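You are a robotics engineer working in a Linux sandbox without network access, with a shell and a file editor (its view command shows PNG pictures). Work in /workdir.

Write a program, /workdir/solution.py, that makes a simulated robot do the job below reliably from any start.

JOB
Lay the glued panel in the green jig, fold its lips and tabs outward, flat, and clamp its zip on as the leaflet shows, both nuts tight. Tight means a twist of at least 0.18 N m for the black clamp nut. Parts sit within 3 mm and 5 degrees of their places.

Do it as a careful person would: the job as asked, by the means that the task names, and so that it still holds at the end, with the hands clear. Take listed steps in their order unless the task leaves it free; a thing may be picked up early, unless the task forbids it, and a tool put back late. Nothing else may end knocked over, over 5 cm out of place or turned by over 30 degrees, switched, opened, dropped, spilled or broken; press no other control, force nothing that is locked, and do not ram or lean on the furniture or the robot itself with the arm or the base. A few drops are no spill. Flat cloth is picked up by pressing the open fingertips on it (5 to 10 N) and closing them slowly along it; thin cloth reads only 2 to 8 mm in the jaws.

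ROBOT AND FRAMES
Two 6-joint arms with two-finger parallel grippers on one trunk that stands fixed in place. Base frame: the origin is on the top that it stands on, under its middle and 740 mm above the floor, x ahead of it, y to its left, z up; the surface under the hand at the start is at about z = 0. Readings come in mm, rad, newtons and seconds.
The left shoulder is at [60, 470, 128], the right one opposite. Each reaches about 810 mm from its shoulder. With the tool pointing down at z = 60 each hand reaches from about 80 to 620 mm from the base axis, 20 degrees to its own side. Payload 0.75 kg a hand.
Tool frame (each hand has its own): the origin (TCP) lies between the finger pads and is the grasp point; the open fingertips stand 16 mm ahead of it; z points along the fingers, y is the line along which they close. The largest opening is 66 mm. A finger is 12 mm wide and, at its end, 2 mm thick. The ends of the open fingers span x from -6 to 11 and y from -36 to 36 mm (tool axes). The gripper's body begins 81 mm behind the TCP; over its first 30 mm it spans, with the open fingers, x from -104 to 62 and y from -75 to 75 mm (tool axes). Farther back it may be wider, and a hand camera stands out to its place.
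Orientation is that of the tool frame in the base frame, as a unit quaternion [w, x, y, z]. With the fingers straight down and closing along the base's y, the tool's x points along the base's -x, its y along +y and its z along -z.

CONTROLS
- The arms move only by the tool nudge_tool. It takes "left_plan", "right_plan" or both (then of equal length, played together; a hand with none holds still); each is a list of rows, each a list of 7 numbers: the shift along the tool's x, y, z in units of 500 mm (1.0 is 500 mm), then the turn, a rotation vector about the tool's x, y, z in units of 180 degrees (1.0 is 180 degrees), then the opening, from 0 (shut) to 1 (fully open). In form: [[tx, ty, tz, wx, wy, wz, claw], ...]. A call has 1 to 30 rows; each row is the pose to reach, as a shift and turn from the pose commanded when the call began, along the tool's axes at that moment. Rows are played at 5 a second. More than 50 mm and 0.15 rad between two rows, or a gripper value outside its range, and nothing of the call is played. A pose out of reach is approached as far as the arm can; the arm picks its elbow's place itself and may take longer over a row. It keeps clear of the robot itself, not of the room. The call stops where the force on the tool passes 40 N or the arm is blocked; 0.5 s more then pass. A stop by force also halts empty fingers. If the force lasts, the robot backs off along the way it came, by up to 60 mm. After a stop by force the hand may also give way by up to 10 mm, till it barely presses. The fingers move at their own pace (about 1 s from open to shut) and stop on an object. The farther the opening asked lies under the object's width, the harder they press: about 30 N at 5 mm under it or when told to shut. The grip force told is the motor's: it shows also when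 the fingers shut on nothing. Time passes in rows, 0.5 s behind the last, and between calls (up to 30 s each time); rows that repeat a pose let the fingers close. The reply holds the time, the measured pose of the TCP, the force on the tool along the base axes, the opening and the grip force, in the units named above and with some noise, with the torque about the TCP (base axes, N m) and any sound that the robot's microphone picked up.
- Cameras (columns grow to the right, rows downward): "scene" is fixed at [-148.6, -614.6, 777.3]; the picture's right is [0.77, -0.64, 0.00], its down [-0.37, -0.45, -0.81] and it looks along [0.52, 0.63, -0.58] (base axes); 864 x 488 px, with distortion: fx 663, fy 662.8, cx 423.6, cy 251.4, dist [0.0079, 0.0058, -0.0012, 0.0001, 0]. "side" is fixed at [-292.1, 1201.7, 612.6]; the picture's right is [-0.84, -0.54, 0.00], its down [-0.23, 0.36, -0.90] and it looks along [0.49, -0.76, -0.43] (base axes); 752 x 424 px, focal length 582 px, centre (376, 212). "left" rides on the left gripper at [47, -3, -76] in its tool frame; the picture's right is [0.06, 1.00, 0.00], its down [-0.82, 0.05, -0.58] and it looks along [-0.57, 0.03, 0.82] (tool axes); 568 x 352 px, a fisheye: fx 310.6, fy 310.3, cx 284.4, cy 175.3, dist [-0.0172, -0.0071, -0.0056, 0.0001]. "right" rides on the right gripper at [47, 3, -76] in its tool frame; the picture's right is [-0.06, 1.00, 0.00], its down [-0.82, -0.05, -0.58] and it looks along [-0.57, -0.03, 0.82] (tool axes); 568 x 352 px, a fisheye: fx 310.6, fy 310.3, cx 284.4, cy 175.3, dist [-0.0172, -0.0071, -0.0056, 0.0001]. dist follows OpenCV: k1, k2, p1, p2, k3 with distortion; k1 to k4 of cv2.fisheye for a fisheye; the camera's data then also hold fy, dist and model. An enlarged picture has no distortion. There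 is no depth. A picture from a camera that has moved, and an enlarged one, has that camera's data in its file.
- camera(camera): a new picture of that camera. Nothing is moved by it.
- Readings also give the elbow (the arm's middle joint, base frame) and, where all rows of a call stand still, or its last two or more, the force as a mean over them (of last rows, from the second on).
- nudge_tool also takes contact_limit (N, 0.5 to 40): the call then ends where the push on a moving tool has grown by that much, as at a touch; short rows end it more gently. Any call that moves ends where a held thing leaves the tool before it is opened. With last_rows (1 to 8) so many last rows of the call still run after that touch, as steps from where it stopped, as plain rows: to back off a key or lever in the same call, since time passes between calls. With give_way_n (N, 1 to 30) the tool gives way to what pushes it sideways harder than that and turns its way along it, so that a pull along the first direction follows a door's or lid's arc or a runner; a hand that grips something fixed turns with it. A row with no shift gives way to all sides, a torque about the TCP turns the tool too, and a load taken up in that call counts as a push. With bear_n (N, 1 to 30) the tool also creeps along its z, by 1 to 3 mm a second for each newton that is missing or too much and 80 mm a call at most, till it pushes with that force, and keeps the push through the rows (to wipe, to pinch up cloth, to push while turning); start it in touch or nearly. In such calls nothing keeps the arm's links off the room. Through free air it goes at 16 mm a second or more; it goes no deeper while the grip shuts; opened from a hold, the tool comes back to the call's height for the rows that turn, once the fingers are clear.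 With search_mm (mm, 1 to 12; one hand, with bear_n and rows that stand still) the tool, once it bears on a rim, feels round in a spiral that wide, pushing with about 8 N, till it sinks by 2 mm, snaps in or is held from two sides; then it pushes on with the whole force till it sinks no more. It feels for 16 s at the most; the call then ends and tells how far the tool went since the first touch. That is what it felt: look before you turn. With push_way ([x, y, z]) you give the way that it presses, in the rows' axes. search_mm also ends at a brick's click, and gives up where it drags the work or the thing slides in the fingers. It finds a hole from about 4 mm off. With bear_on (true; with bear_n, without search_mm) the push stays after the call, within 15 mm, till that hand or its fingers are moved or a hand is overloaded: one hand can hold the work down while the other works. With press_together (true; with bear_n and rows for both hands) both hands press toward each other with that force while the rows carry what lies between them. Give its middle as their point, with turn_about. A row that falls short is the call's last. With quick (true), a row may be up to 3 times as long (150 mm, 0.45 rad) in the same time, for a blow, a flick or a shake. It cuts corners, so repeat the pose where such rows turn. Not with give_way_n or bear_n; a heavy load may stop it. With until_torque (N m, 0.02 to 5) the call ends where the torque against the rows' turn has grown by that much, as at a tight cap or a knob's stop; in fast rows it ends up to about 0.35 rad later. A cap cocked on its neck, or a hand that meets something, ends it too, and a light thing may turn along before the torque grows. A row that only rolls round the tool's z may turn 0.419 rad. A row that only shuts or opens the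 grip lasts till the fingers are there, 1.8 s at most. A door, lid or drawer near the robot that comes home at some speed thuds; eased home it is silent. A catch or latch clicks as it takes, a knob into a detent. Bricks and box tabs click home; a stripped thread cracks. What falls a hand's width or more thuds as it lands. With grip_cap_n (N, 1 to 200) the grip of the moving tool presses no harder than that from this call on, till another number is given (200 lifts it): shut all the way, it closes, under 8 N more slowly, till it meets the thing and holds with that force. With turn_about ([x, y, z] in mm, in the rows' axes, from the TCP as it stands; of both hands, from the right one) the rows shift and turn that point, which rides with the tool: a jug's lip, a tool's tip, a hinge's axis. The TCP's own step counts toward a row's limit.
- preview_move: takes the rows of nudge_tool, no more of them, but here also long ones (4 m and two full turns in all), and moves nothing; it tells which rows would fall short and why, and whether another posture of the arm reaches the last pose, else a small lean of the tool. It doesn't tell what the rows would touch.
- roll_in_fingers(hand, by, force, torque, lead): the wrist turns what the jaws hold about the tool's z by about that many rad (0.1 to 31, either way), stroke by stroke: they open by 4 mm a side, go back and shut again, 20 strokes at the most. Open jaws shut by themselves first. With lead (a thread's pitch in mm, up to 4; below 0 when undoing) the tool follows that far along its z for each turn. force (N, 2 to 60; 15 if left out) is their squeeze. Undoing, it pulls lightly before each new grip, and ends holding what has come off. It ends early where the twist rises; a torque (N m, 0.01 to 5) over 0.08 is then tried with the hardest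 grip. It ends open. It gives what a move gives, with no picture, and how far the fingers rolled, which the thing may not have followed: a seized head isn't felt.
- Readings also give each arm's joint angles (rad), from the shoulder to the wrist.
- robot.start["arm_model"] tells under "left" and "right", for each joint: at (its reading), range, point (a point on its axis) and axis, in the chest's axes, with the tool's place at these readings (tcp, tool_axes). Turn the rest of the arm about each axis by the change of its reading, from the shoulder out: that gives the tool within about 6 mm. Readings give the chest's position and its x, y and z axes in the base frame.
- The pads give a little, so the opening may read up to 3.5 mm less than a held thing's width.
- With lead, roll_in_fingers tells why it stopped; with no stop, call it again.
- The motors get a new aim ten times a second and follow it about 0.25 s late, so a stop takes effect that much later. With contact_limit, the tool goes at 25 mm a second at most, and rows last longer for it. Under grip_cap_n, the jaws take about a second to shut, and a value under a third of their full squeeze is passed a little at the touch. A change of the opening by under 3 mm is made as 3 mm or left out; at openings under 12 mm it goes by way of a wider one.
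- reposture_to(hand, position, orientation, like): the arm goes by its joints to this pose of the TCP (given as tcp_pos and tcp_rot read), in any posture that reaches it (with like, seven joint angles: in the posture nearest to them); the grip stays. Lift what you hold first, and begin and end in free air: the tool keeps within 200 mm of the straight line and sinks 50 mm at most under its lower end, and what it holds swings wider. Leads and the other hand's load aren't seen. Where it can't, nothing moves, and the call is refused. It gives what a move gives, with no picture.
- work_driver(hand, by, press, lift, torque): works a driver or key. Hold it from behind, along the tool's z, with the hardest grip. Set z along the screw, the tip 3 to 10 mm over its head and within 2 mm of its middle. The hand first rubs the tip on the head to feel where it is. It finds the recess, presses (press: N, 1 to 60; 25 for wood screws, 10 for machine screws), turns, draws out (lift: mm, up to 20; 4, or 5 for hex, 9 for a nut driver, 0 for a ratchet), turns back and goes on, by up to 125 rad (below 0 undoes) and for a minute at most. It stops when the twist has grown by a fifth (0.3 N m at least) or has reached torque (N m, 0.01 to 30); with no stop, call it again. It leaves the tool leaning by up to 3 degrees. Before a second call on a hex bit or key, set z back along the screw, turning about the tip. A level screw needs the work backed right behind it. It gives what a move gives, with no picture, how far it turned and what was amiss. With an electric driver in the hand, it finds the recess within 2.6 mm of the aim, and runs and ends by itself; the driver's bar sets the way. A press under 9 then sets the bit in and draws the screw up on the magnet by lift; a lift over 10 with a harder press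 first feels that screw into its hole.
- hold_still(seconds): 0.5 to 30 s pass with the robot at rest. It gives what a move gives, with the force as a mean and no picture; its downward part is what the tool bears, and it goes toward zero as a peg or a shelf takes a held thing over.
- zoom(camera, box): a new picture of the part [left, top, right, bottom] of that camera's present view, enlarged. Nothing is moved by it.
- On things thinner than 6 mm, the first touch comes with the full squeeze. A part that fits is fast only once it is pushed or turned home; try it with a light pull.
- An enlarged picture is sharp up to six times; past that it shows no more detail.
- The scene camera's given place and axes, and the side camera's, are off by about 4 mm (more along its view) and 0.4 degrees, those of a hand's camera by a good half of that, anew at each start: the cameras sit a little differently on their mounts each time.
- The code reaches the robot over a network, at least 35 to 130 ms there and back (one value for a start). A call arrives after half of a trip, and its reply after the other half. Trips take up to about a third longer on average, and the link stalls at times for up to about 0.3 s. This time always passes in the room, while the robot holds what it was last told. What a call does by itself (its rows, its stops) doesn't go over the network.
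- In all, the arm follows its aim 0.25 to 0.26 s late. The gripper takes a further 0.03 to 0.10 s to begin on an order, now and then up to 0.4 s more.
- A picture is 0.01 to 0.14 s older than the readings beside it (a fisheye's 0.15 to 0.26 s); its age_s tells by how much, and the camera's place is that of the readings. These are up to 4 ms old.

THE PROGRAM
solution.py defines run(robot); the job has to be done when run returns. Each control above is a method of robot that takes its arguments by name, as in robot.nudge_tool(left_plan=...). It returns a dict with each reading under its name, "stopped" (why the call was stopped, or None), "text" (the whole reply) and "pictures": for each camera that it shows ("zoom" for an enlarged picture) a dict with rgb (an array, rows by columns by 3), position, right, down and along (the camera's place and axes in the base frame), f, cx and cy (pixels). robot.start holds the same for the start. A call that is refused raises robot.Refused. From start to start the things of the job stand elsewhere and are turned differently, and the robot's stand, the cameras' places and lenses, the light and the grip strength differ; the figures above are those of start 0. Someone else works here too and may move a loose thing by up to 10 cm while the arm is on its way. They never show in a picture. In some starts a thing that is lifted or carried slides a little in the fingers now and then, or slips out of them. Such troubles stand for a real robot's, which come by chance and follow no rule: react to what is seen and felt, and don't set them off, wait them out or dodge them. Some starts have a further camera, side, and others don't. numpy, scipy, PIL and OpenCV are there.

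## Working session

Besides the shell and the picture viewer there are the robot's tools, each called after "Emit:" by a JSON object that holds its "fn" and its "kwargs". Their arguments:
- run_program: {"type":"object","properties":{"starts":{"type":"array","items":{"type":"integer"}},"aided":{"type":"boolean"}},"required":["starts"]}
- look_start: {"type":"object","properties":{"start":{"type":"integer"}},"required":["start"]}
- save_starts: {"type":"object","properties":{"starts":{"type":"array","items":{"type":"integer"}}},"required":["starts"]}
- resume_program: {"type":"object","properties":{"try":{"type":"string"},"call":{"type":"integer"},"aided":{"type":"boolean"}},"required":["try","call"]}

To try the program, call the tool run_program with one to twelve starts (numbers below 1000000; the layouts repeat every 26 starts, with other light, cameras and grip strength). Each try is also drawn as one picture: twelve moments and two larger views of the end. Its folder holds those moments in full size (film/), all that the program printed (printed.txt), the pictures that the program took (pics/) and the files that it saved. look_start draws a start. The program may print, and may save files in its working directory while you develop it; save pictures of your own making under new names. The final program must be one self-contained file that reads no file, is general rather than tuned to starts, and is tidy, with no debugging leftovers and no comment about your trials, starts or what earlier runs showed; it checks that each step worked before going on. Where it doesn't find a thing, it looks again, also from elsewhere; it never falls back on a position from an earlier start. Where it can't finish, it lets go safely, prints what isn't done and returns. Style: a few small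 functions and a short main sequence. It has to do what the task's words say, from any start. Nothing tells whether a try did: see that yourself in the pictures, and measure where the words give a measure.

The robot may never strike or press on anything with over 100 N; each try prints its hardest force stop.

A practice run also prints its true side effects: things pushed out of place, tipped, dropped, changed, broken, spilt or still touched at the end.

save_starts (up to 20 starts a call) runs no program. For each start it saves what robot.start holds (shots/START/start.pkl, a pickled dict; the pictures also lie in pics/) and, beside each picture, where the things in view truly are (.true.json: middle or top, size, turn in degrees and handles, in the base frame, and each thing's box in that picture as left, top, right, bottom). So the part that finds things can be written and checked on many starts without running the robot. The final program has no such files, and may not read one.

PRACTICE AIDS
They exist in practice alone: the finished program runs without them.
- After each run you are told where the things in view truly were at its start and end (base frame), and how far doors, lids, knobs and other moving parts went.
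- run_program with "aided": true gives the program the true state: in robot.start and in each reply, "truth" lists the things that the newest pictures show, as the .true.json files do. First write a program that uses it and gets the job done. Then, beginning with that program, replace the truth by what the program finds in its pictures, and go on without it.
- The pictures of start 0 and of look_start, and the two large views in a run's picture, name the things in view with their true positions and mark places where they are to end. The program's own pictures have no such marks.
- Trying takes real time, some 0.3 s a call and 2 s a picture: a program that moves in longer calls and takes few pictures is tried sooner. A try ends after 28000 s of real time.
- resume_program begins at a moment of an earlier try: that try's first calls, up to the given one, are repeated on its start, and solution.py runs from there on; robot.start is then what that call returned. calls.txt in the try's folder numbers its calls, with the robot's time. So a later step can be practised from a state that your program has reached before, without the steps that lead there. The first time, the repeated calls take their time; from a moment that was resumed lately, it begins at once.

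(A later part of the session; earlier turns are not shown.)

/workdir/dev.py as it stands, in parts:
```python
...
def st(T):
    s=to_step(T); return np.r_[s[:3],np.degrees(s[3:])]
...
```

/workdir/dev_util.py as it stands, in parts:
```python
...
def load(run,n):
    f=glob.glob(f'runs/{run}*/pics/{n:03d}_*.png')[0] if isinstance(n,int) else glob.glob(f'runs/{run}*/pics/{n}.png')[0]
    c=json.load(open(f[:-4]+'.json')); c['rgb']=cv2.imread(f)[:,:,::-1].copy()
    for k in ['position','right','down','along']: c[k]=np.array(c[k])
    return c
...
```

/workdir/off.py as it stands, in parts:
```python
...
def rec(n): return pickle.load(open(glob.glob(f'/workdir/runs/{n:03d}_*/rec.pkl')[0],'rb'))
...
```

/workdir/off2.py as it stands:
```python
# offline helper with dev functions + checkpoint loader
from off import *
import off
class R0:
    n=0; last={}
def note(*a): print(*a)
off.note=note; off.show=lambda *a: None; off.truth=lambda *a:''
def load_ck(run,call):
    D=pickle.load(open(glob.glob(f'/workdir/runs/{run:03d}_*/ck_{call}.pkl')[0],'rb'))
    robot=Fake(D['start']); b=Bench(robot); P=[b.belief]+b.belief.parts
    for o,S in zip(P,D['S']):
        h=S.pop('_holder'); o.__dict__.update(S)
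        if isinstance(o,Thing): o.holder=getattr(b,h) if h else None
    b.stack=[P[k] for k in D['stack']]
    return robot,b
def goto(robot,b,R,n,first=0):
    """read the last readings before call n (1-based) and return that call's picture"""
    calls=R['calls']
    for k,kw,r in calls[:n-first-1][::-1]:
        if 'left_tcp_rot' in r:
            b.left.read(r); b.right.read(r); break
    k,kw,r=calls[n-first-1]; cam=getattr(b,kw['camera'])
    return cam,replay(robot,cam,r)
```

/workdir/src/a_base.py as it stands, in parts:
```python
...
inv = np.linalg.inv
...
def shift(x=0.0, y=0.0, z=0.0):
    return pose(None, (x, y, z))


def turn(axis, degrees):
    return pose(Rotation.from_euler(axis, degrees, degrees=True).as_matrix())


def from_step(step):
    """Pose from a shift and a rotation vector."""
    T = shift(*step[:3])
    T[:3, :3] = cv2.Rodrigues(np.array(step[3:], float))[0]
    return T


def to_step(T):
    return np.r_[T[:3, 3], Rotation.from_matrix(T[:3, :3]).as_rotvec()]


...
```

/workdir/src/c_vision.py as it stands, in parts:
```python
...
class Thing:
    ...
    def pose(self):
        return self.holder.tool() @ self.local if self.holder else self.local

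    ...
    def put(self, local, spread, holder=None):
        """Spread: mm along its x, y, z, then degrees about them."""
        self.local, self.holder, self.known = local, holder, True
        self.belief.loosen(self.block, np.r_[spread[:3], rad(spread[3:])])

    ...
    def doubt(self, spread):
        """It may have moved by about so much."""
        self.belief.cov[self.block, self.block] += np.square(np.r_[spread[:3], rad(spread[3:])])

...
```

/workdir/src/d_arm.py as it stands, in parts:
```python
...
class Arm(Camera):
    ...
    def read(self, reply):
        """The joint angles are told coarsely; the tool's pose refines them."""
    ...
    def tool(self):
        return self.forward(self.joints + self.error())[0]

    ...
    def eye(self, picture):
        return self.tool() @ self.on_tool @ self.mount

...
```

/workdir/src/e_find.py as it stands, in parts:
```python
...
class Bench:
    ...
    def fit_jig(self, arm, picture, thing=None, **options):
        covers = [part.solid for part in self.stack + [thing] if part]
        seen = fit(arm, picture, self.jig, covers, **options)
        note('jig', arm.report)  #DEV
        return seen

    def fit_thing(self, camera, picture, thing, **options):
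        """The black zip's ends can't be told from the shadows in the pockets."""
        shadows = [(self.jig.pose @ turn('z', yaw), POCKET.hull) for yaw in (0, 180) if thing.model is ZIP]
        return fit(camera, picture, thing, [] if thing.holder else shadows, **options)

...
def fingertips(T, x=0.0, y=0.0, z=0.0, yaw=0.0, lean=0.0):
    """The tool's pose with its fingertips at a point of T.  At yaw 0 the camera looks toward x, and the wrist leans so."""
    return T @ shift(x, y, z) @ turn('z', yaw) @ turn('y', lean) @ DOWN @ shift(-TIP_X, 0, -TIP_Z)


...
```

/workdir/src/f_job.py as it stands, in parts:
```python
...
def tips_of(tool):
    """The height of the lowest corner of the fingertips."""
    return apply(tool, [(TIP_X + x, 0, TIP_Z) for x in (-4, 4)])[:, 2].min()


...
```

View /workdir/v/m.png

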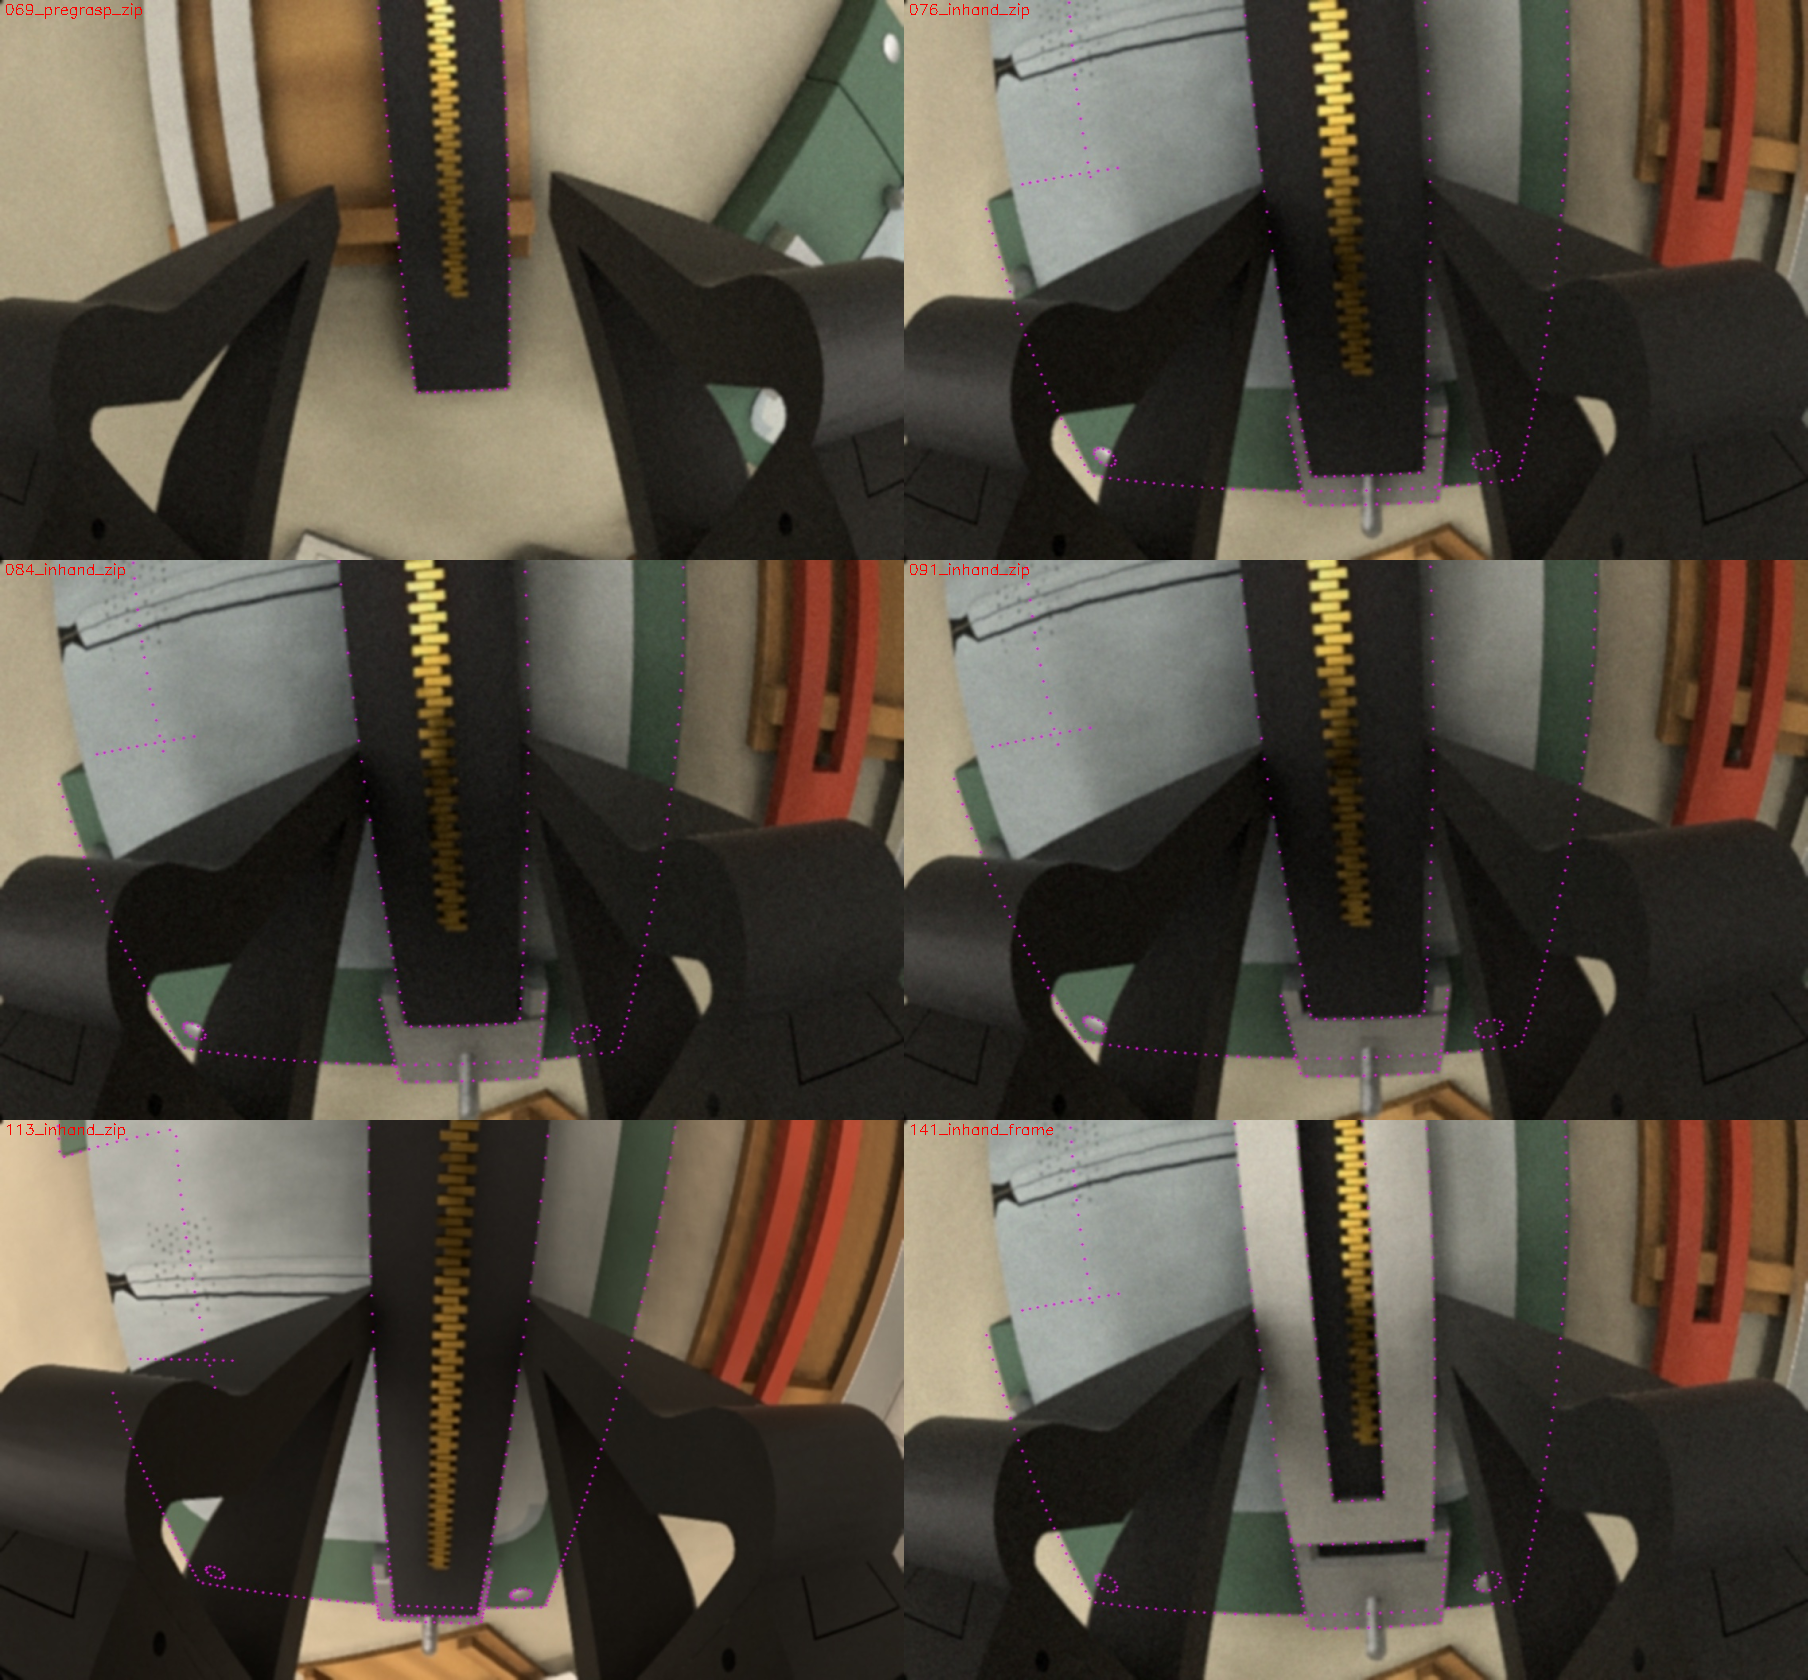

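```bash
cd /workdir && cat > m2.py <<'EOF'
from off2 import *
import sys
R=rec(39) if False else pickle.load(open('runs/039_start1/rec.pkl','rb'))
robot,b=load_ck('039_start1',63)
t=b.zip
cam,pic=goto(robot,b,R,69); t.put(shift(316.86,-151.02,13.93)@turn('z',123.7),[1,1,.1,.05,.05,.3]); print(b.fit_thing(cam,pic,t,widest=22),cam.report,st(t.local))
cam.read(R['calls'][72][2]); grasp=fingertips(np.eye(4),0,-45,0,-90,10); grasp=shift(z=-6.5-tips_of(grasp))@grasp
miss=to_step(inv(t.pose@grasp)@cam.tool()); G=inv(grasp@from_step(miss*(1,0,1,0,1,0))); t.put(G,[.8,1,1,.5,.7,.5],cam); print(st(G))
for n in (76,84,91):
    cam,pic=goto(robot,b,R,n)
    if n==76:
        for v in (20,60,100,200,260): print(v,pic.rgb[v,205:232].mean(1).round().astype(int),pic.rgb[v,318:345].mean(1).round().astype(int))
    t.doubt(eval(sys.argv[1])); b.fit_jig(cam,pic,t,widest=8); ok=b.fit_thing(cam,pic,t,widest=22); print(n,ok,cam.report,st(inv(G)@t.local))
EOF
sed -i "s#glob.glob(f'/workdir/runs/{run:03d}_\*/ck_{call}.pkl')#glob.glob(f'/workdir/runs/{run if isinstance(run,str) else str(run).zfill(3)}*/ck_{call}.pkl')#" off2.py; python3 m2.py "[.3,2,2.5,2.5,.7,.5]"
```

```text
True 0.5 58/69 e12/12 s-0.08 [ 316.78 -151.22   13.93    0.      0.    123.7 ]
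[ 47.59   0.    16.94 122.06 122.06  10.66]
20 [ 89  93  98 102 107 109 111 114 113  97  67  45  41  43  42  42  43  44  46  45  43  42  43  45  45  45  44] [ 37  37  38  43  52  57  58  57  59  62  66  70  72  76  78  81  84  88  91  89  89  92  92  92  94  98 100]
60 [131 130 130 127 124 124 121 119 120 122 120 116 111  94  70  49  42  41  40  40  41  41  41  42  44  42  41] [39 39 37 37 39 41 46 50 53 54 56 57 62 64 65 67 73 78 82 87 91 92 93 94 95 99 98]
100 [112 110 107 105 105 103 101  99  97  96  96  96  96  94  91  94  92  84  67  45  34  34  36  37  40  39  37] [33 36 34 32 31 30 29 32 37 41 43 47 50 53 55 59 61 64 67 70 72 74 78 80 82 84 86]
200 [16 18 18 18 20 21 22 21 21 19 19 22 22 22 22 26 38 57 77 87 89 87 83 85 86 86 86] [21 20 22 24 22 20 21 22 25 31 40 47 51 51 48 47 47 48 51 50 48 42 35 32 32 31 31]
260 [25 26 27 25 30 41 53 60 67 70 70 68 66 66 65 65 66 65 63 63 63 61 60 62 63 61 59] [22 24 24 23 22 24 26 27 33 45 57 63 64 68 75 80 84 86 85 84 86 88 82 62 37 25 23]
jig 0.6 14/29 e3/16 s-0.01
76 True 7.1 33/43 e11/12 s0.09 [ 0.76 -0.09  5.67  3.03  0.17 -0.03]
jig 0.6 16/46 e4/28 s-0.00
84 True 2.8 27/42 e12/12 s0.12 [ 1.01  2.1   7.89  4.84 -0.06 -0.16]
jig 0.5 17/49 e3/27 s0.02
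91 True 1.8 27/43 e12/12 s0.05 [ 0.93  2.69 10.21  6.9  -0.29 -0.  ]
```

```bash
cd /workdir; ls; wc -l src/*.py dev.py; cat mk.sh lg.sh
```

```text
cal0.pkl
cal3.pkl
cal4.pkl
cams006.pkl
dev.py
dev_util.py
e1.py
e2.py
e3.py
e4.py
e5.py
e6.py
e7.py
geo.py
lg.sh
lib0.py
m1.py
m2.py
m_cal.py
m_col.py
m_fing.py
m_fr.py
m_fr2.py
m_fr3.py
m_jig.py
m_kin.py
m_kin2.py
m_moved.py
m_parts.py
m_parts2.py
m_parts3.py
m_reach.py
m_scene.py
m_set.py
m_shape.py
m_sl.py
m_tip.py
m_tip2.py
m_tip3.py
m_zip.py
mk.sh
mv.py
off.py
off2.py
pics
replay28.py
runs
shots
solution.py
src
start0
tipcal.pkl
v
x_common.py
   99 src/a_base.py
  101 src/b_models.py
  310 src/c_vision.py
  219 src/d_arm.py
  195 src/e_find.py
  207 src/f_job.py
   67 dev.py
 1198 total
#!/bin/bash
# usage: mk.sh exp.py  -> solution.py = src/* + dev.py + exp
cd /workdir; cat src/*.py dev.py "$@" > solution.py; python3 -c "import ast;ast.parse(open('solution.py').read())"
#!/bin/bash
# lg.sh run_start [pattern]
grep -hE "${2:-grasp |down|grip|lifted|in hand|trouble|lowered|released|seated|dipped|pushed|checkpoint|aslant}" /workdir/runs/$1*/log.txt | sed -E 's/ +/ /g; s/\[ /[/g; s/\.0([],])/\1/g' | cut -c1-${3:-200}
```

```bash
cd /workdir; cat src/a_base.py src/b_models.py
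```

```text
"""Zip window job: lay the panel in the jig, fold its flaps, stack zip, frame, pad and bar, tighten the nuts.

Lengths are mm, poses are 4x4 matrices.  Every thing has its own frame: z up from its underside, y along its length.
Models of the things are fitted to the edges in the pictures.  One Kalman filter holds their poses together with the
arms' joint offsets and the cameras' mounting errors, so each picture also calibrates the arm that took it.
"""
import cv2
import numpy as np
from scipy.spatial import ConvexHull
from scipy.spatial.transform import Rotation

inv = np.linalg.inv
norm = np.linalg.norm
rad = np.radians


class Failed(Exception):
    """A step can't be finished."""


# ---------------------------------------------------------------- geometry

def pose(rotation=None, position=(0, 0, 0)):
    T = np.eye(4)
    T[:3, 3] = position
    if rotation is not None:
        u, _, vt = np.linalg.svd(rotation)
        T[:3, :3] = u @ vt
    return T


def shift(x=0.0, y=0.0, z=0.0):
    return pose(None, (x, y, z))


def turn(axis, degrees):
    return pose(Rotation.from_euler(axis, degrees, degrees=True).as_matrix())


def from_step(step):
    """Pose from a shift and a rotation vector."""
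    T = shift(*step[:3])
    T[:3, :3] = cv2.Rodrigues(np.array(step[3:], float))[0]
    return T


def to_step(T):
    return np.r_[T[:3, 3], Rotation.from_matrix(T[:3, :3]).as_rotvec()]


def apply(T, points):
    return np.asarray(points, float) @ T[:3, :3].T + T[:3, 3]


def adjoint(T):
    R = T[:3, :3]
    return np.block([[R, np.cross(T[:3, 3], R.T).T], [np.zeros((3, 3)), R]])


def yaw_of(T):
    return np.degrees(np.arctan2(T[1, 0], T[0, 0]))


def tilt_of(T):
    return np.degrees(np.arccos(np.clip(abs(T[2, 2]), 0, 1)))


def wrap(degrees, period=360):
    return (degrees + period / 2) % period - period / 2


def level(T, z):
    """The pose laid flat at height z."""
    return shift(T[0, 3], T[1, 3], z) @ turn('z', yaw_of(T))


def between(A, B, part):
    return A @ from_step(part * to_step(inv(A) @ B))


def rectangle(half_x, half_y, x=0.0, y=0.0, radius=0.0):
    """Counter-clockwise outline, with rounded corners if a radius is given."""
    outline = []
    for k, (sx, sy) in enumerate([(1, 1), (-1, 1), (-1, -1), (1, -1)]):
        for a in rad(90 * k + np.linspace(0, 90, 7 if radius else 1)):
            outline.append((x + sx * (half_x - radius) + radius * np.cos(a),
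                            y + sy * (half_y - radius) + radius * np.sin(a)))
    return np.array(outline)


def circle(radius, x=0.0, y=0.0, corners=12):
    a = np.arange(corners) * 2 * np.pi / corners
    return np.c_[x + radius * np.cos(a), y + radius * np.sin(a)]


def lifted(outline, z):
    return np.c_[outline, np.full(len(outline), float(z))]


# ---------------------------------------------------------------- what the things look like

def ramp(value, low, high):
    return np.clip((value - low) / (high - low), 0, 1)


# How well a pixel fits a colour.  The arguments are logarithms relative to the table's colour:
# brightness, red over green, blue over green.
COLOURS = {
    'green': lambda l, r, b: ramp(-r, .10, .22) * ramp(-r - b, .08, .22) * ramp(-l, .05, .25),
    'red': lambda l, r, b: ramp(r, .38, .55) * ramp(r + b, .2, .4),
    'black': lambda l, r, b: ramp(-l, .65, .95) * (1 - ramp(abs(r), .14, .26)),
    'pale': lambda l, r, b: ramp(b - r, .03, .09) * ramp(l, -.6, -.4) * ramp(b, -.02, .03),
    'white': lambda l, r, b: ramp(l + 1.5 * b, .08, .22) * ramp(l, -.15, 0),
    'metal': lambda l, r, b: ramp(b - r, .01, .06) * ramp(l, -.85, -.6) * ramp(r, -.2, -.12),
    'dark': lambda l, r, b: ramp(-l, .5, .8),
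    'bright': lambda l, r, b: ramp(l, -1.0, -.7),
}


class Outline:
    """Edges of an upright prism, with a colour on their left.  Seen sides of a solid one count as that colour."""

    def __init__(self, corners, top, colour, bottom=None, closed=True, beyond=None, spacing=4.0):
        corners = np.array([(*corner, top)[:3] for corner in corners], float)
        self.bottom, self.colour, self.beyond = bottom, colour, beyond
        points, ways = [], []
        for a, b in list(zip(corners, np.roll(corners, -1, 0)))[:None if closed else -1]:
            count = max(1, int(norm(b - a) / spacing), min(12, int(norm(b - a) / 2.5)))
            points += [a + (b - a) * (k + .5) / count for k in range(count)]
            ways += [(b - a) / norm(b - a)] * count
        self.points, self.ways = np.array(points), np.array(ways)
        self.ends = abs(self.ways[:, 0]) > .7

    def seen_from(self, eye):
        points = self.points.copy()
        if self.bottom is not None:
            points[np.cross(eye - points, self.ways)[:, 2] > 0, 2] = self.bottom
        return points


class Model:
    def __init__(self, name, colour, corners, height, outlines, hole=None):
        self.name, self.colour, self.corners, self.height = name, colour, np.array(corners), height
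        self.outlines, self.hole = outlines, hole
        self.hull = ConvexHull(np.r_[lifted(corners, 0), lifted(corners, height)]).equations


JIG_TOP, REST_TOP, STUD_Y, STUD_TOP, BLOCK_TOP = 20.0, 14.0, 135.0, 53.4, 31.3
WINDOW_X, WINDOW_HALF_LENGTH, WINDOW_HALF_WIDTH = 30.5, 86.0, 6.5


def jig_model():
    corners = [(53.3, -155.5), (53.3, 155.5), (-114.3, 155.5), (-114.3, 40.5), (-70.3, 40.5), (-70.3, -40.5),
               (-114.3, -40.5), (-114.3, -155.5)]
    outlines = [Outline(corners, JIG_TOP - .5, 'green', 0, beyond='bright')]
    for s in (1, -1):
        block = s * np.array([(-22, 107), (-22, 149), (22, 149), (22, 107)])
        outlines.append(Outline(block, BLOCK_TOP, 'green', closed=False, beyond='bright'))
        outlines += [Outline(circle(4.85, x, s * 142)[::-1], JIG_TOP + .5, 'green', beyond='bright')
                     for x in (-100.5, 39.5)]
    return Model('jig', 'green', corners, JIG_TOP, outlines)


def strip_model(name, colour, half_x, half_y, height, solid, slot=None, holes=()):
    corners = rectangle(half_x, half_y)
    outlines = [Outline(corners, height, colour, 0 if solid else None)] + [Outline(h[::-1], height, colour) for h in holes]
    return Model(name, colour.split()[0], corners, height, outlines, slot)


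def panel_model():
    corners = rectangle(69.5, 105, radius=22)
    return Model('panel', 'pale', corners, 1.2, [Outline(corners, 1.2, 'pale')], rectangle(6.5, 86, WINDOW_X))


def nut_model():
    return Model('nut', 'black', circle(14), 15, [Outline(circle(13.8, corners=24), 15, 'black', 0)])


def fingertips_model():
    """The inner edges of the fully open fingers, in the tool's frame."""
    edge = np.array([(7.6, 33.1, 16), (-1.6, 33.1, 16), (-8.4, 34.9, -4)])
    outlines = [Outline(corners, 0, 'dark', closed=False, spacing=9) for corners in (edge, edge[::-1] * (1, -1, 1))]
    return Model('fingertips', 'dark', rectangle(5, 33), 16, outlines)


JIG, PANEL, NUT, FINGERTIPS = jig_model(), panel_model(), nut_model(), fingertips_model()
POCKET = Model('pocket', None, rectangle(18, 8, 0, 119), BLOCK_TOP, [])
SLOT = rectangle(5.8, 85)
ZIP = strip_model('zip', 'black', 15, 116, 1, True)
FRAME = strip_model('frame', 'white pale', 17, 98, 2, True, SLOT, [SLOT])
PAD = strip_model('pad', 'red', 15, 116, 6, True, SLOT)
BAR = strip_model('bar', 'metal', 16, 149, 8, False, holes=[circle(3.5, 0, y) for y in (STUD_Y, -STUD_Y)])

# The finger on the tool's +y side, measured from the inner edge of its tip.
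TIP_X, TIP_Z = 3.0, 16.0
FINGER = ConvexHull([(TIP_X + s * x, y, z) for s in (1, -1) for x, y, z in
                     [(5.2, 0, TIP_Z), (5.2, 1.5, TIP_Z), (29, 4, -46), (29, 22, -46), (32, 4, -54), (32, 23, -54),
                      (22, 5, -81), (22, 23, -81)]]).equations
```

```bash
cd /workdir; cat src/c_vision.py
```

```text
# ---------------------------------------------------------------- pictures

class Picture:
    """One picture with its lens.  Camera axes: x right, y down, z along the view."""

    def __init__(self, data):
        self.lens = {k: v for k, v in data.items() if k != 'rgb'}
        self.told = pose(np.c_[data['right'], data['down'], data['along']], data['position'])
        self.rgb = cv2.GaussianBlur(np.asarray(data['rgb'], np.float32), (0, 0), .6)
        self.size = np.array(self.rgb.shape[1::-1])
        self.tones, self.maps = None, {}

    def project(self, points):
        lens, (x, y, z) = self.lens, np.moveaxis(points, -1, 0)
        k, r = lens.get('dist', np.zeros(5)), np.maximum(np.hypot(x, y), 1e-9)
        if lens.get('model') == 'fisheye':
            t = np.minimum(np.arctan2(r, z), 1.4)
            s = t * (1 + k[0] * t ** 2 + k[1] * t ** 4 + k[2] * t ** 6 + k[3] * t ** 8) / r
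            a, b = x * s, y * s
        else:
            a, b = x / np.maximum(z, .2 * r), y / np.maximum(z, .2 * r)
            r2 = np.minimum(a * a + b * b, 1)
            s = 1 + k[0] * r2 + k[1] * r2 ** 2 + k[4] * r2 ** 3
            a, b = (a * s + 2 * k[2] * a * b + k[3] * (r2 + 2 * a * a),
                    b * s + 2 * k[3] * a * b + k[2] * (r2 + 2 * b * b))
        return np.stack([lens['cx'] + lens['f'] * a, lens['cy'] + lens.get('fy', lens['f']) * b], -1)

    def rays(self, pixels):
        """Approximate directions of view."""
        a, b = np.moveaxis((pixels - (self.lens['cx'], self.lens['cy'])) / self.lens['f'], -1, 0)
        if self.lens.get('model') != 'fisheye':
            return np.stack([a, b, np.ones_like(a)], -1)
        r, k = np.maximum(np.hypot(a, b), 1e-9), self.lens['dist']
        t = r / (1 + k[0] * r ** 2 + k[1] * r ** 4 + k[2] * r ** 6)
        return np.stack([a * np.sin(t) / r, b * np.sin(t) / r, np.cos(t)], -1)

    @staticmethod
    def sample(image, pixels):
        pixels = pixels.astype(np.float32)
        return cv2.remap(image, pixels[..., 0], pixels[..., 1], cv2.INTER_LINEAR)

    def table_colour(self):
        """The commonest bright colour on the table's plane."""
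        grid = np.mgrid[100:560:8, -350:520:8, 0:1].reshape(3, -1).T
        pixels = self.project(apply(inv(self.told), grid))
        colours = self.sample(self.rgb, pixels[None, ((pixels > 1) & (pixels < self.size - 2)).all(1)])[0] + 1
        colours = colours[colours.mean(1) > .7 * np.percentile(colours.mean(1), 85)]
        hues = np.log(colours[:, [0, 2]] / colours[:, [1]])
        near = norm(hues[:, None] - hues[None, ::3], axis=2) < .03
        return np.median(colours[::3][near[near.sum(1).argmax()]], 0)

    def balance(self, table):
        scaled = (self.rgb + 6) / (table + 6).astype(np.float32)
        red, green, blue = np.moveaxis(np.log(scaled), -1, 0)
        self.tones = (np.log(scaled.mean(2)), red - green, blue - green)

    def colour(self, name):
        if name not in self.maps:
            self.maps[name] = COLOURS[name](*self.tones).astype(np.float32)
        return self.maps[name]

    def clear_of(self, solids, margin=1.5):
        """1 where none of the solids (pose in camera axes, hull planes) is in view."""
        grid = np.stack(np.meshgrid(np.arange(1.5, self.size[0], 4), np.arange(1.5, self.size[1], 4)), -1)
        rays, clear = self.rays(grid), np.ones(grid.shape[:2], np.float32)
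        for T, planes in solids:
            rate = rays @ (T[:3, :3] @ planes[:, :3].T)
            reach = -(planes[:, :3] @ inv(T)[:3, 3] + planes[:, 3] - margin) / np.where(rate == 0, 1e-9, rate)
            clear[np.where(rate < 0, reach, 0).max(-1) < np.where(rate >= 0, reach, np.inf).min(-1)] = 0
        return cv2.resize(cv2.erode(clear, None), tuple(self.size), interpolation=cv2.INTER_NEAREST)

    def find_edges(self, outline, pixels, normals, reach, clear):
        """Along each normal, the strongest edge with the outline's colour on its inner side only."""
        steps = np.arange(-np.ceil(reach.max()) - 3, np.ceil(reach.max()) + 3.1, .5)
        lines = pixels[:, None] + steps[:, None] * normals[:, None]
        along = (normals[:, ::-1] * (1, -1))[:, None]

        def profile(image):
            return sum(self.sample(image, lines + k * along) for k in (-1, 0, 1)) / 3

        rgb, free = profile(self.rgb), profile(clear) > .99
        colours = np.array([profile(self.colour(name)) for name in outline.colour.split()])
        slope = norm(rgb[:, 7:-5] - rgb[:, 5:-7], axis=2)
        contrast = (colours[..., 1:-11] - colours[..., 11:-1]).max(0)
        score = slope * np.clip(contrast - .3, 0, .5) * 2 * free[:, :-12] * free[:, 12:]
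        if outline.beyond:
            score *= profile(self.colour(outline.beyond))[:, 11:-1]
        steps = steps[6:-6]
        score *= (slope >= np.roll(slope, 1, 1)) & (slope >= np.roll(slope, -1, 1)) & (abs(steps) <= reach[:, None])
        score *= np.exp(-.5 * (steps / reach[:, None]) ** 2)
        i, j = np.arange(len(score)), score[:, 1:-1].argmax(1) + 1
        before, peak, after = slope[i, j - 1], slope[i, j], slope[i, j + 1]
        offsets = steps[j] + np.clip(.25 * (before - after) / (before - 2 * peak + after - 1e-6), -.25, .25)
        middle = len(steps) // 2
        return offsets, score[i, j] > 2.5, free[:, middle] & free[:, middle + 12]


# ---------------------------------------------------------------- what the robot believes

class Belief:
    """Joint covariance of the small errors of everything that is estimated; each part owns a block of it.

    The first entry is the swell: by how many pixels blur moves a thing's edges outward in the picture at hand."""

    def __init__(self):
        self.parts, self.cov = [], np.zeros((1, 1))

    def add(self, part, spread):
        start = len(self.cov)
        self.cov = np.pad(self.cov, (0, len(spread)))
        part.block = np.arange(start, len(self.cov))
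        self.parts.append(part)
        self.loosen(part.block, spread)

    def loosen(self, block, spread, keep=0.0):
        """Keep only a share of what is known about a block."""
        self.cov[block, :] *= keep
        self.cov[:, block] *= keep
        self.cov[block, block] += (1 - keep ** 2) * np.square(spread)

    def correct(self, step):
        for part in self.parts:
            part.correct(step[part.block])

    def gain(self, rates, noise):
        return self.cov @ rates.T @ inv(rates @ self.cov @ rates.T + np.diag(np.square(noise)))

    def observe(self, indices, values, noise):
        """Learn that some of the errors have these values, unless that is most unlikely."""
        if values @ np.linalg.solve(self.cov[np.ix_(indices, indices)] + np.diag(np.square(noise)), values) > 20:
            return False
        gain = self.gain(np.eye(len(self.cov))[indices], noise)
        self.cov = self.cov - gain @ self.cov[indices]
        self.correct(gain @ values)
        return True


class Thing:
    """A thing's pose: in the base frame, or in the tool frame of the hand that holds it."""

    def __init__(self, belief, model):
        self.belief, self.model, self.name = belief, model, model.name
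        self.local, self.holder, self.known = np.eye(4), None, False
        belief.add(self, np.zeros(6))

    @property
    def pose(self):
        return self.holder.tool() @ self.local if self.holder else self.local

    @property
    def solid(self):
        return self.pose, self.model.hull

    def put(self, local, spread, holder=None):
        """Spread: mm along its x, y, z, then degrees about them."""
        self.local, self.holder, self.known = local, holder, True
        self.belief.loosen(self.block, np.r_[spread[:3], rad(spread[3:])])

    def correct(self, step):
        self.local = self.local @ from_step(step)

    def reverse(self):
        """It lies the other way round."""
        self.local, signs = self.local @ turn('z', 180), np.ones(len(self.belief.cov))
        signs[self.block] = (-1, -1, 1, -1, -1, 1)
        self.belief.cov = self.belief.cov * np.outer(signs, signs)

    def doubt(self, spread):
        """It may have moved by about so much."""
        self.belief.cov[self.block, self.block] += np.square(np.r_[spread[:3], rad(spread[3:])])

    def rests_at(self, z):
        """Whether it seems to lie flat at this height; if so, take it that it does."""
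        step = to_step(inv(self.local) @ level(self.local, z))[2:5]
        return self.belief.observe(self.block[2:5], step, [.2, rad(.1), rad(.2)])


class Camera:
    """A fixed camera; its mounting error is estimated."""

    def __init__(self, robot, belief, name):
        self.robot, self.belief, self.name = robot, belief, name
        self.mount, self.table = np.eye(4), Picture(robot.start['pictures'][name]).table_colour()
        belief.add(self, self.first_spread())

    def first_spread(self):
        return np.r_[4, 4, 7, rad([.4, .4, .4])]

    def correct(self, step):
        self.mount = self.mount @ from_step(step)

    def take(self):
        picture = Picture(self.robot.camera(camera=self.name)['pictures'][self.name])
        picture.balance(self.table)
        return picture

    def eye(self, picture):
        return picture.told @ self.mount

    def blockers(self):
        return []

    def sensitivity(self, picture, thing):
        """How the errors move a thing in the camera's axes."""
        rates = np.zeros((6, len(self.belief.cov)))
        rates[:, self.block[:6]] = -np.eye(6)
        rates[:, thing.block] = adjoint(inv(self.eye(picture)) @ thing.pose)
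        return rates


def clear_view(camera, picture, solids):
    eye = inv(camera.eye(picture))
    return picture.clear_of([(eye @ T, planes) for T, planes in solids])


def match_edges(camera, picture, thing, clear, cov, widest):
    """The thing's edges as found in the picture: rates, offsets from the model (px), and which are found, in view, ends."""
    T, rates = inv(camera.eye(picture)) @ thing.pose, camera.sensitivity(picture, thing)
    matches = []
    for outline in thing.model.outlines:
        points = apply(T, outline.seen_from(inv(T)[:3, 3]))
        pixels = picture.project(points)
        slopes = np.stack([picture.project(points + .1 * e) - pixels for e in np.eye(3)], -1) / .1
        ways = np.einsum('nij,nj->ni', slopes, outline.ways @ T[:3, :3].T)
        normals = ways[:, ::-1] * (-1, 1) / (norm(ways, axis=1, keepdims=True) + 1e-9)
        inside = ((pixels > -widest) & (pixels < picture.size + widest)).all(1) & (points[:, 2] > 10)
        if inside.any():
            pull = np.einsum('ni,nij->nj', normals, slopes)[inside]
            rows = np.c_[pull, np.cross(points[inside], pull)] @ rates
            rows[:, 0] = 1
            reach = np.clip(3 * np.sqrt(abs(((rows @ cov) * rows).sum(1))) + .4 * widest, 2.5, widest)
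            edges = picture.find_edges(outline, pixels[inside], normals[inside], reach, clear)
            matches.append((rows, *edges, outline.ends[inside]))
    if not matches:
        return np.zeros((0, len(cov))), np.zeros(0), *np.zeros((3, 0), bool)
    return [np.concatenate(column) for column in zip(*matches)]


def fit(camera, picture, thing, covers=(), first_step=None, least=.45, widest=30):
    """Update the belief so that the thing's model lies on the picture's edges; undone unless it fits.

    The thing may be hidden by the fingers and by the covers."""
    belief = camera.belief
    belief.loosen([0], [.3])
    total = np.zeros(len(belief.cov)) if first_step is None else first_step.copy()
    belief.correct(total)
    clear = clear_view(camera, picture, list(covers) + camera.blockers() * (thing.model is not FINGERTIPS))
    for reach in [r for r in (30, 22, 16, 11, 8, 6, 4, 3, 2.5, 2.5) if r <= widest]:
        rows, offsets, found, shown, ends = match_edges(camera, picture, thing, clear, belief.cov, reach)
        offsets, step = offsets - total[0], np.zeros(len(total))
        for scale in (reach / 2, reach / 4, reach / 5):
            weights = found / (1 + ((offsets - rows @ step) / scale) ** 2) / max(reach / 3, 1) ** 2
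            system = np.eye(len(total)) + belief.cov @ (rows.T * weights) @ rows
            step = np.linalg.solve(system, belief.cov @ (rows.T * weights) @ (offsets + rows @ total)) - total
        belief.correct(step)
        total += step
    surprise = total @ np.linalg.solve(belief.cov + 1e-10 * np.eye(len(total)), total)
    hits = found & (abs(offsets - rows @ step) < 1)
    camera.report = f'{surprise:.1f} {hits.sum()}/{shown.sum()} e{hits[ends].sum()}/{shown[ends].sum()} s{total[0]:.2f}'  #DEV
    if surprise > 60 or hits.sum() < max(8, least * shown.sum()) or hits[ends].sum() < .3 * shown[ends].sum() - 1.5:
        belief.correct(-total)
        return False
    cov = np.linalg.solve(system, belief.cov)
    belief.cov = (cov + cov.T) / 2
    return True


def candidates(camera, picture, model, z, centre, radius, yaws, count=3):
    """Poses at height z, within a radius of a centre, at which the picture shows the model's colour and outline."""
    cell = 1.0 if model is NUT else 2.5
    half = int((abs(model.corners).max() * 1.3 + 14) / cell)
    span = np.arange(-int(radius / cell) - half, int(radius / cell) + half + 1) * cell
    xs, ys = np.meshgrid(centre[0] + span, centre[1] + span)
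    eye = inv(camera.eye(picture))
    pixels = picture.project(apply(eye, np.stack([xs, ys, np.full_like(xs, z + model.height * .6)], -1)))
    clear = picture.sample(clear_view(camera, picture, camera.blockers()), pixels)
    votes = (2 * picture.sample(picture.colour(model.colour), pixels) - 1) * clear
    best, best_yaw = np.full(xs.shape, -9.0), np.zeros(xs.shape)
    for yaw in yaws:
        body = np.zeros((2 * half + 1,) * 2, np.uint8)
        for outline, value in ((model.corners, 1), (model.hole, 0)):
            if outline is not None:
                corners = (apply(turn('z', yaw), lifted(outline, 0))[:, :2] / cell + half) * 16
                cv2.fillPoly(body, [corners.astype(np.int32)], value, shift=4)
        grown = cv2.dilate(body, cv2.getStructuringElement(cv2.MORPH_ELLIPSE, (2 * int(12 / cell) + 1,) * 2)) - body
        score = cv2.filter2D(votes, -1, body / body.sum() - grown / grown.sum(), borderType=cv2.BORDER_CONSTANT) / 2
        best_yaw[score > best] = yaw
        best = np.maximum(best, score)
    best[np.hypot(xs - centre[0], ys - centre[1]) > radius] = -9
    poses = []
    while len(poses) < count and best.max() > .25:
        k = np.unravel_index(best.argmax(), best.shape)
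        poses.append(shift(xs[k], ys[k], z) @ turn('z', best_yaw[k]))
        camera.scores = ([] if len(poses) == 1 else camera.scores) + [round(float(best[k]), 2)]  #DEV
        best[np.hypot(xs - xs[k], ys - ys[k]) < 26] = -9
    return poses


def step_to_see(camera, picture, thing, seen):
    """The likeliest correction of the belief that makes the thing appear at the pose where it is seen."""
    rates = (adjoint(inv(thing.pose) @ camera.eye(picture)) @ camera.sensitivity(picture, thing))[[0, 1, 5]]
    return camera.belief.gain(rates, [1, 1, rad(1)]) @ to_step(inv(thing.pose) @ seen)[[0, 1, 5]]


def look_up(camera, picture, image, points):
    """The image's values at a grid of points (base frame); not a number where they are hidden."""
    pixels = picture.project(apply(inv(camera.eye(picture)), points))
    values = picture.sample(image, pixels)
    values[picture.sample(clear_view(camera, picture, camera.blockers()), pixels) < .99] = np.nan
    return values
```

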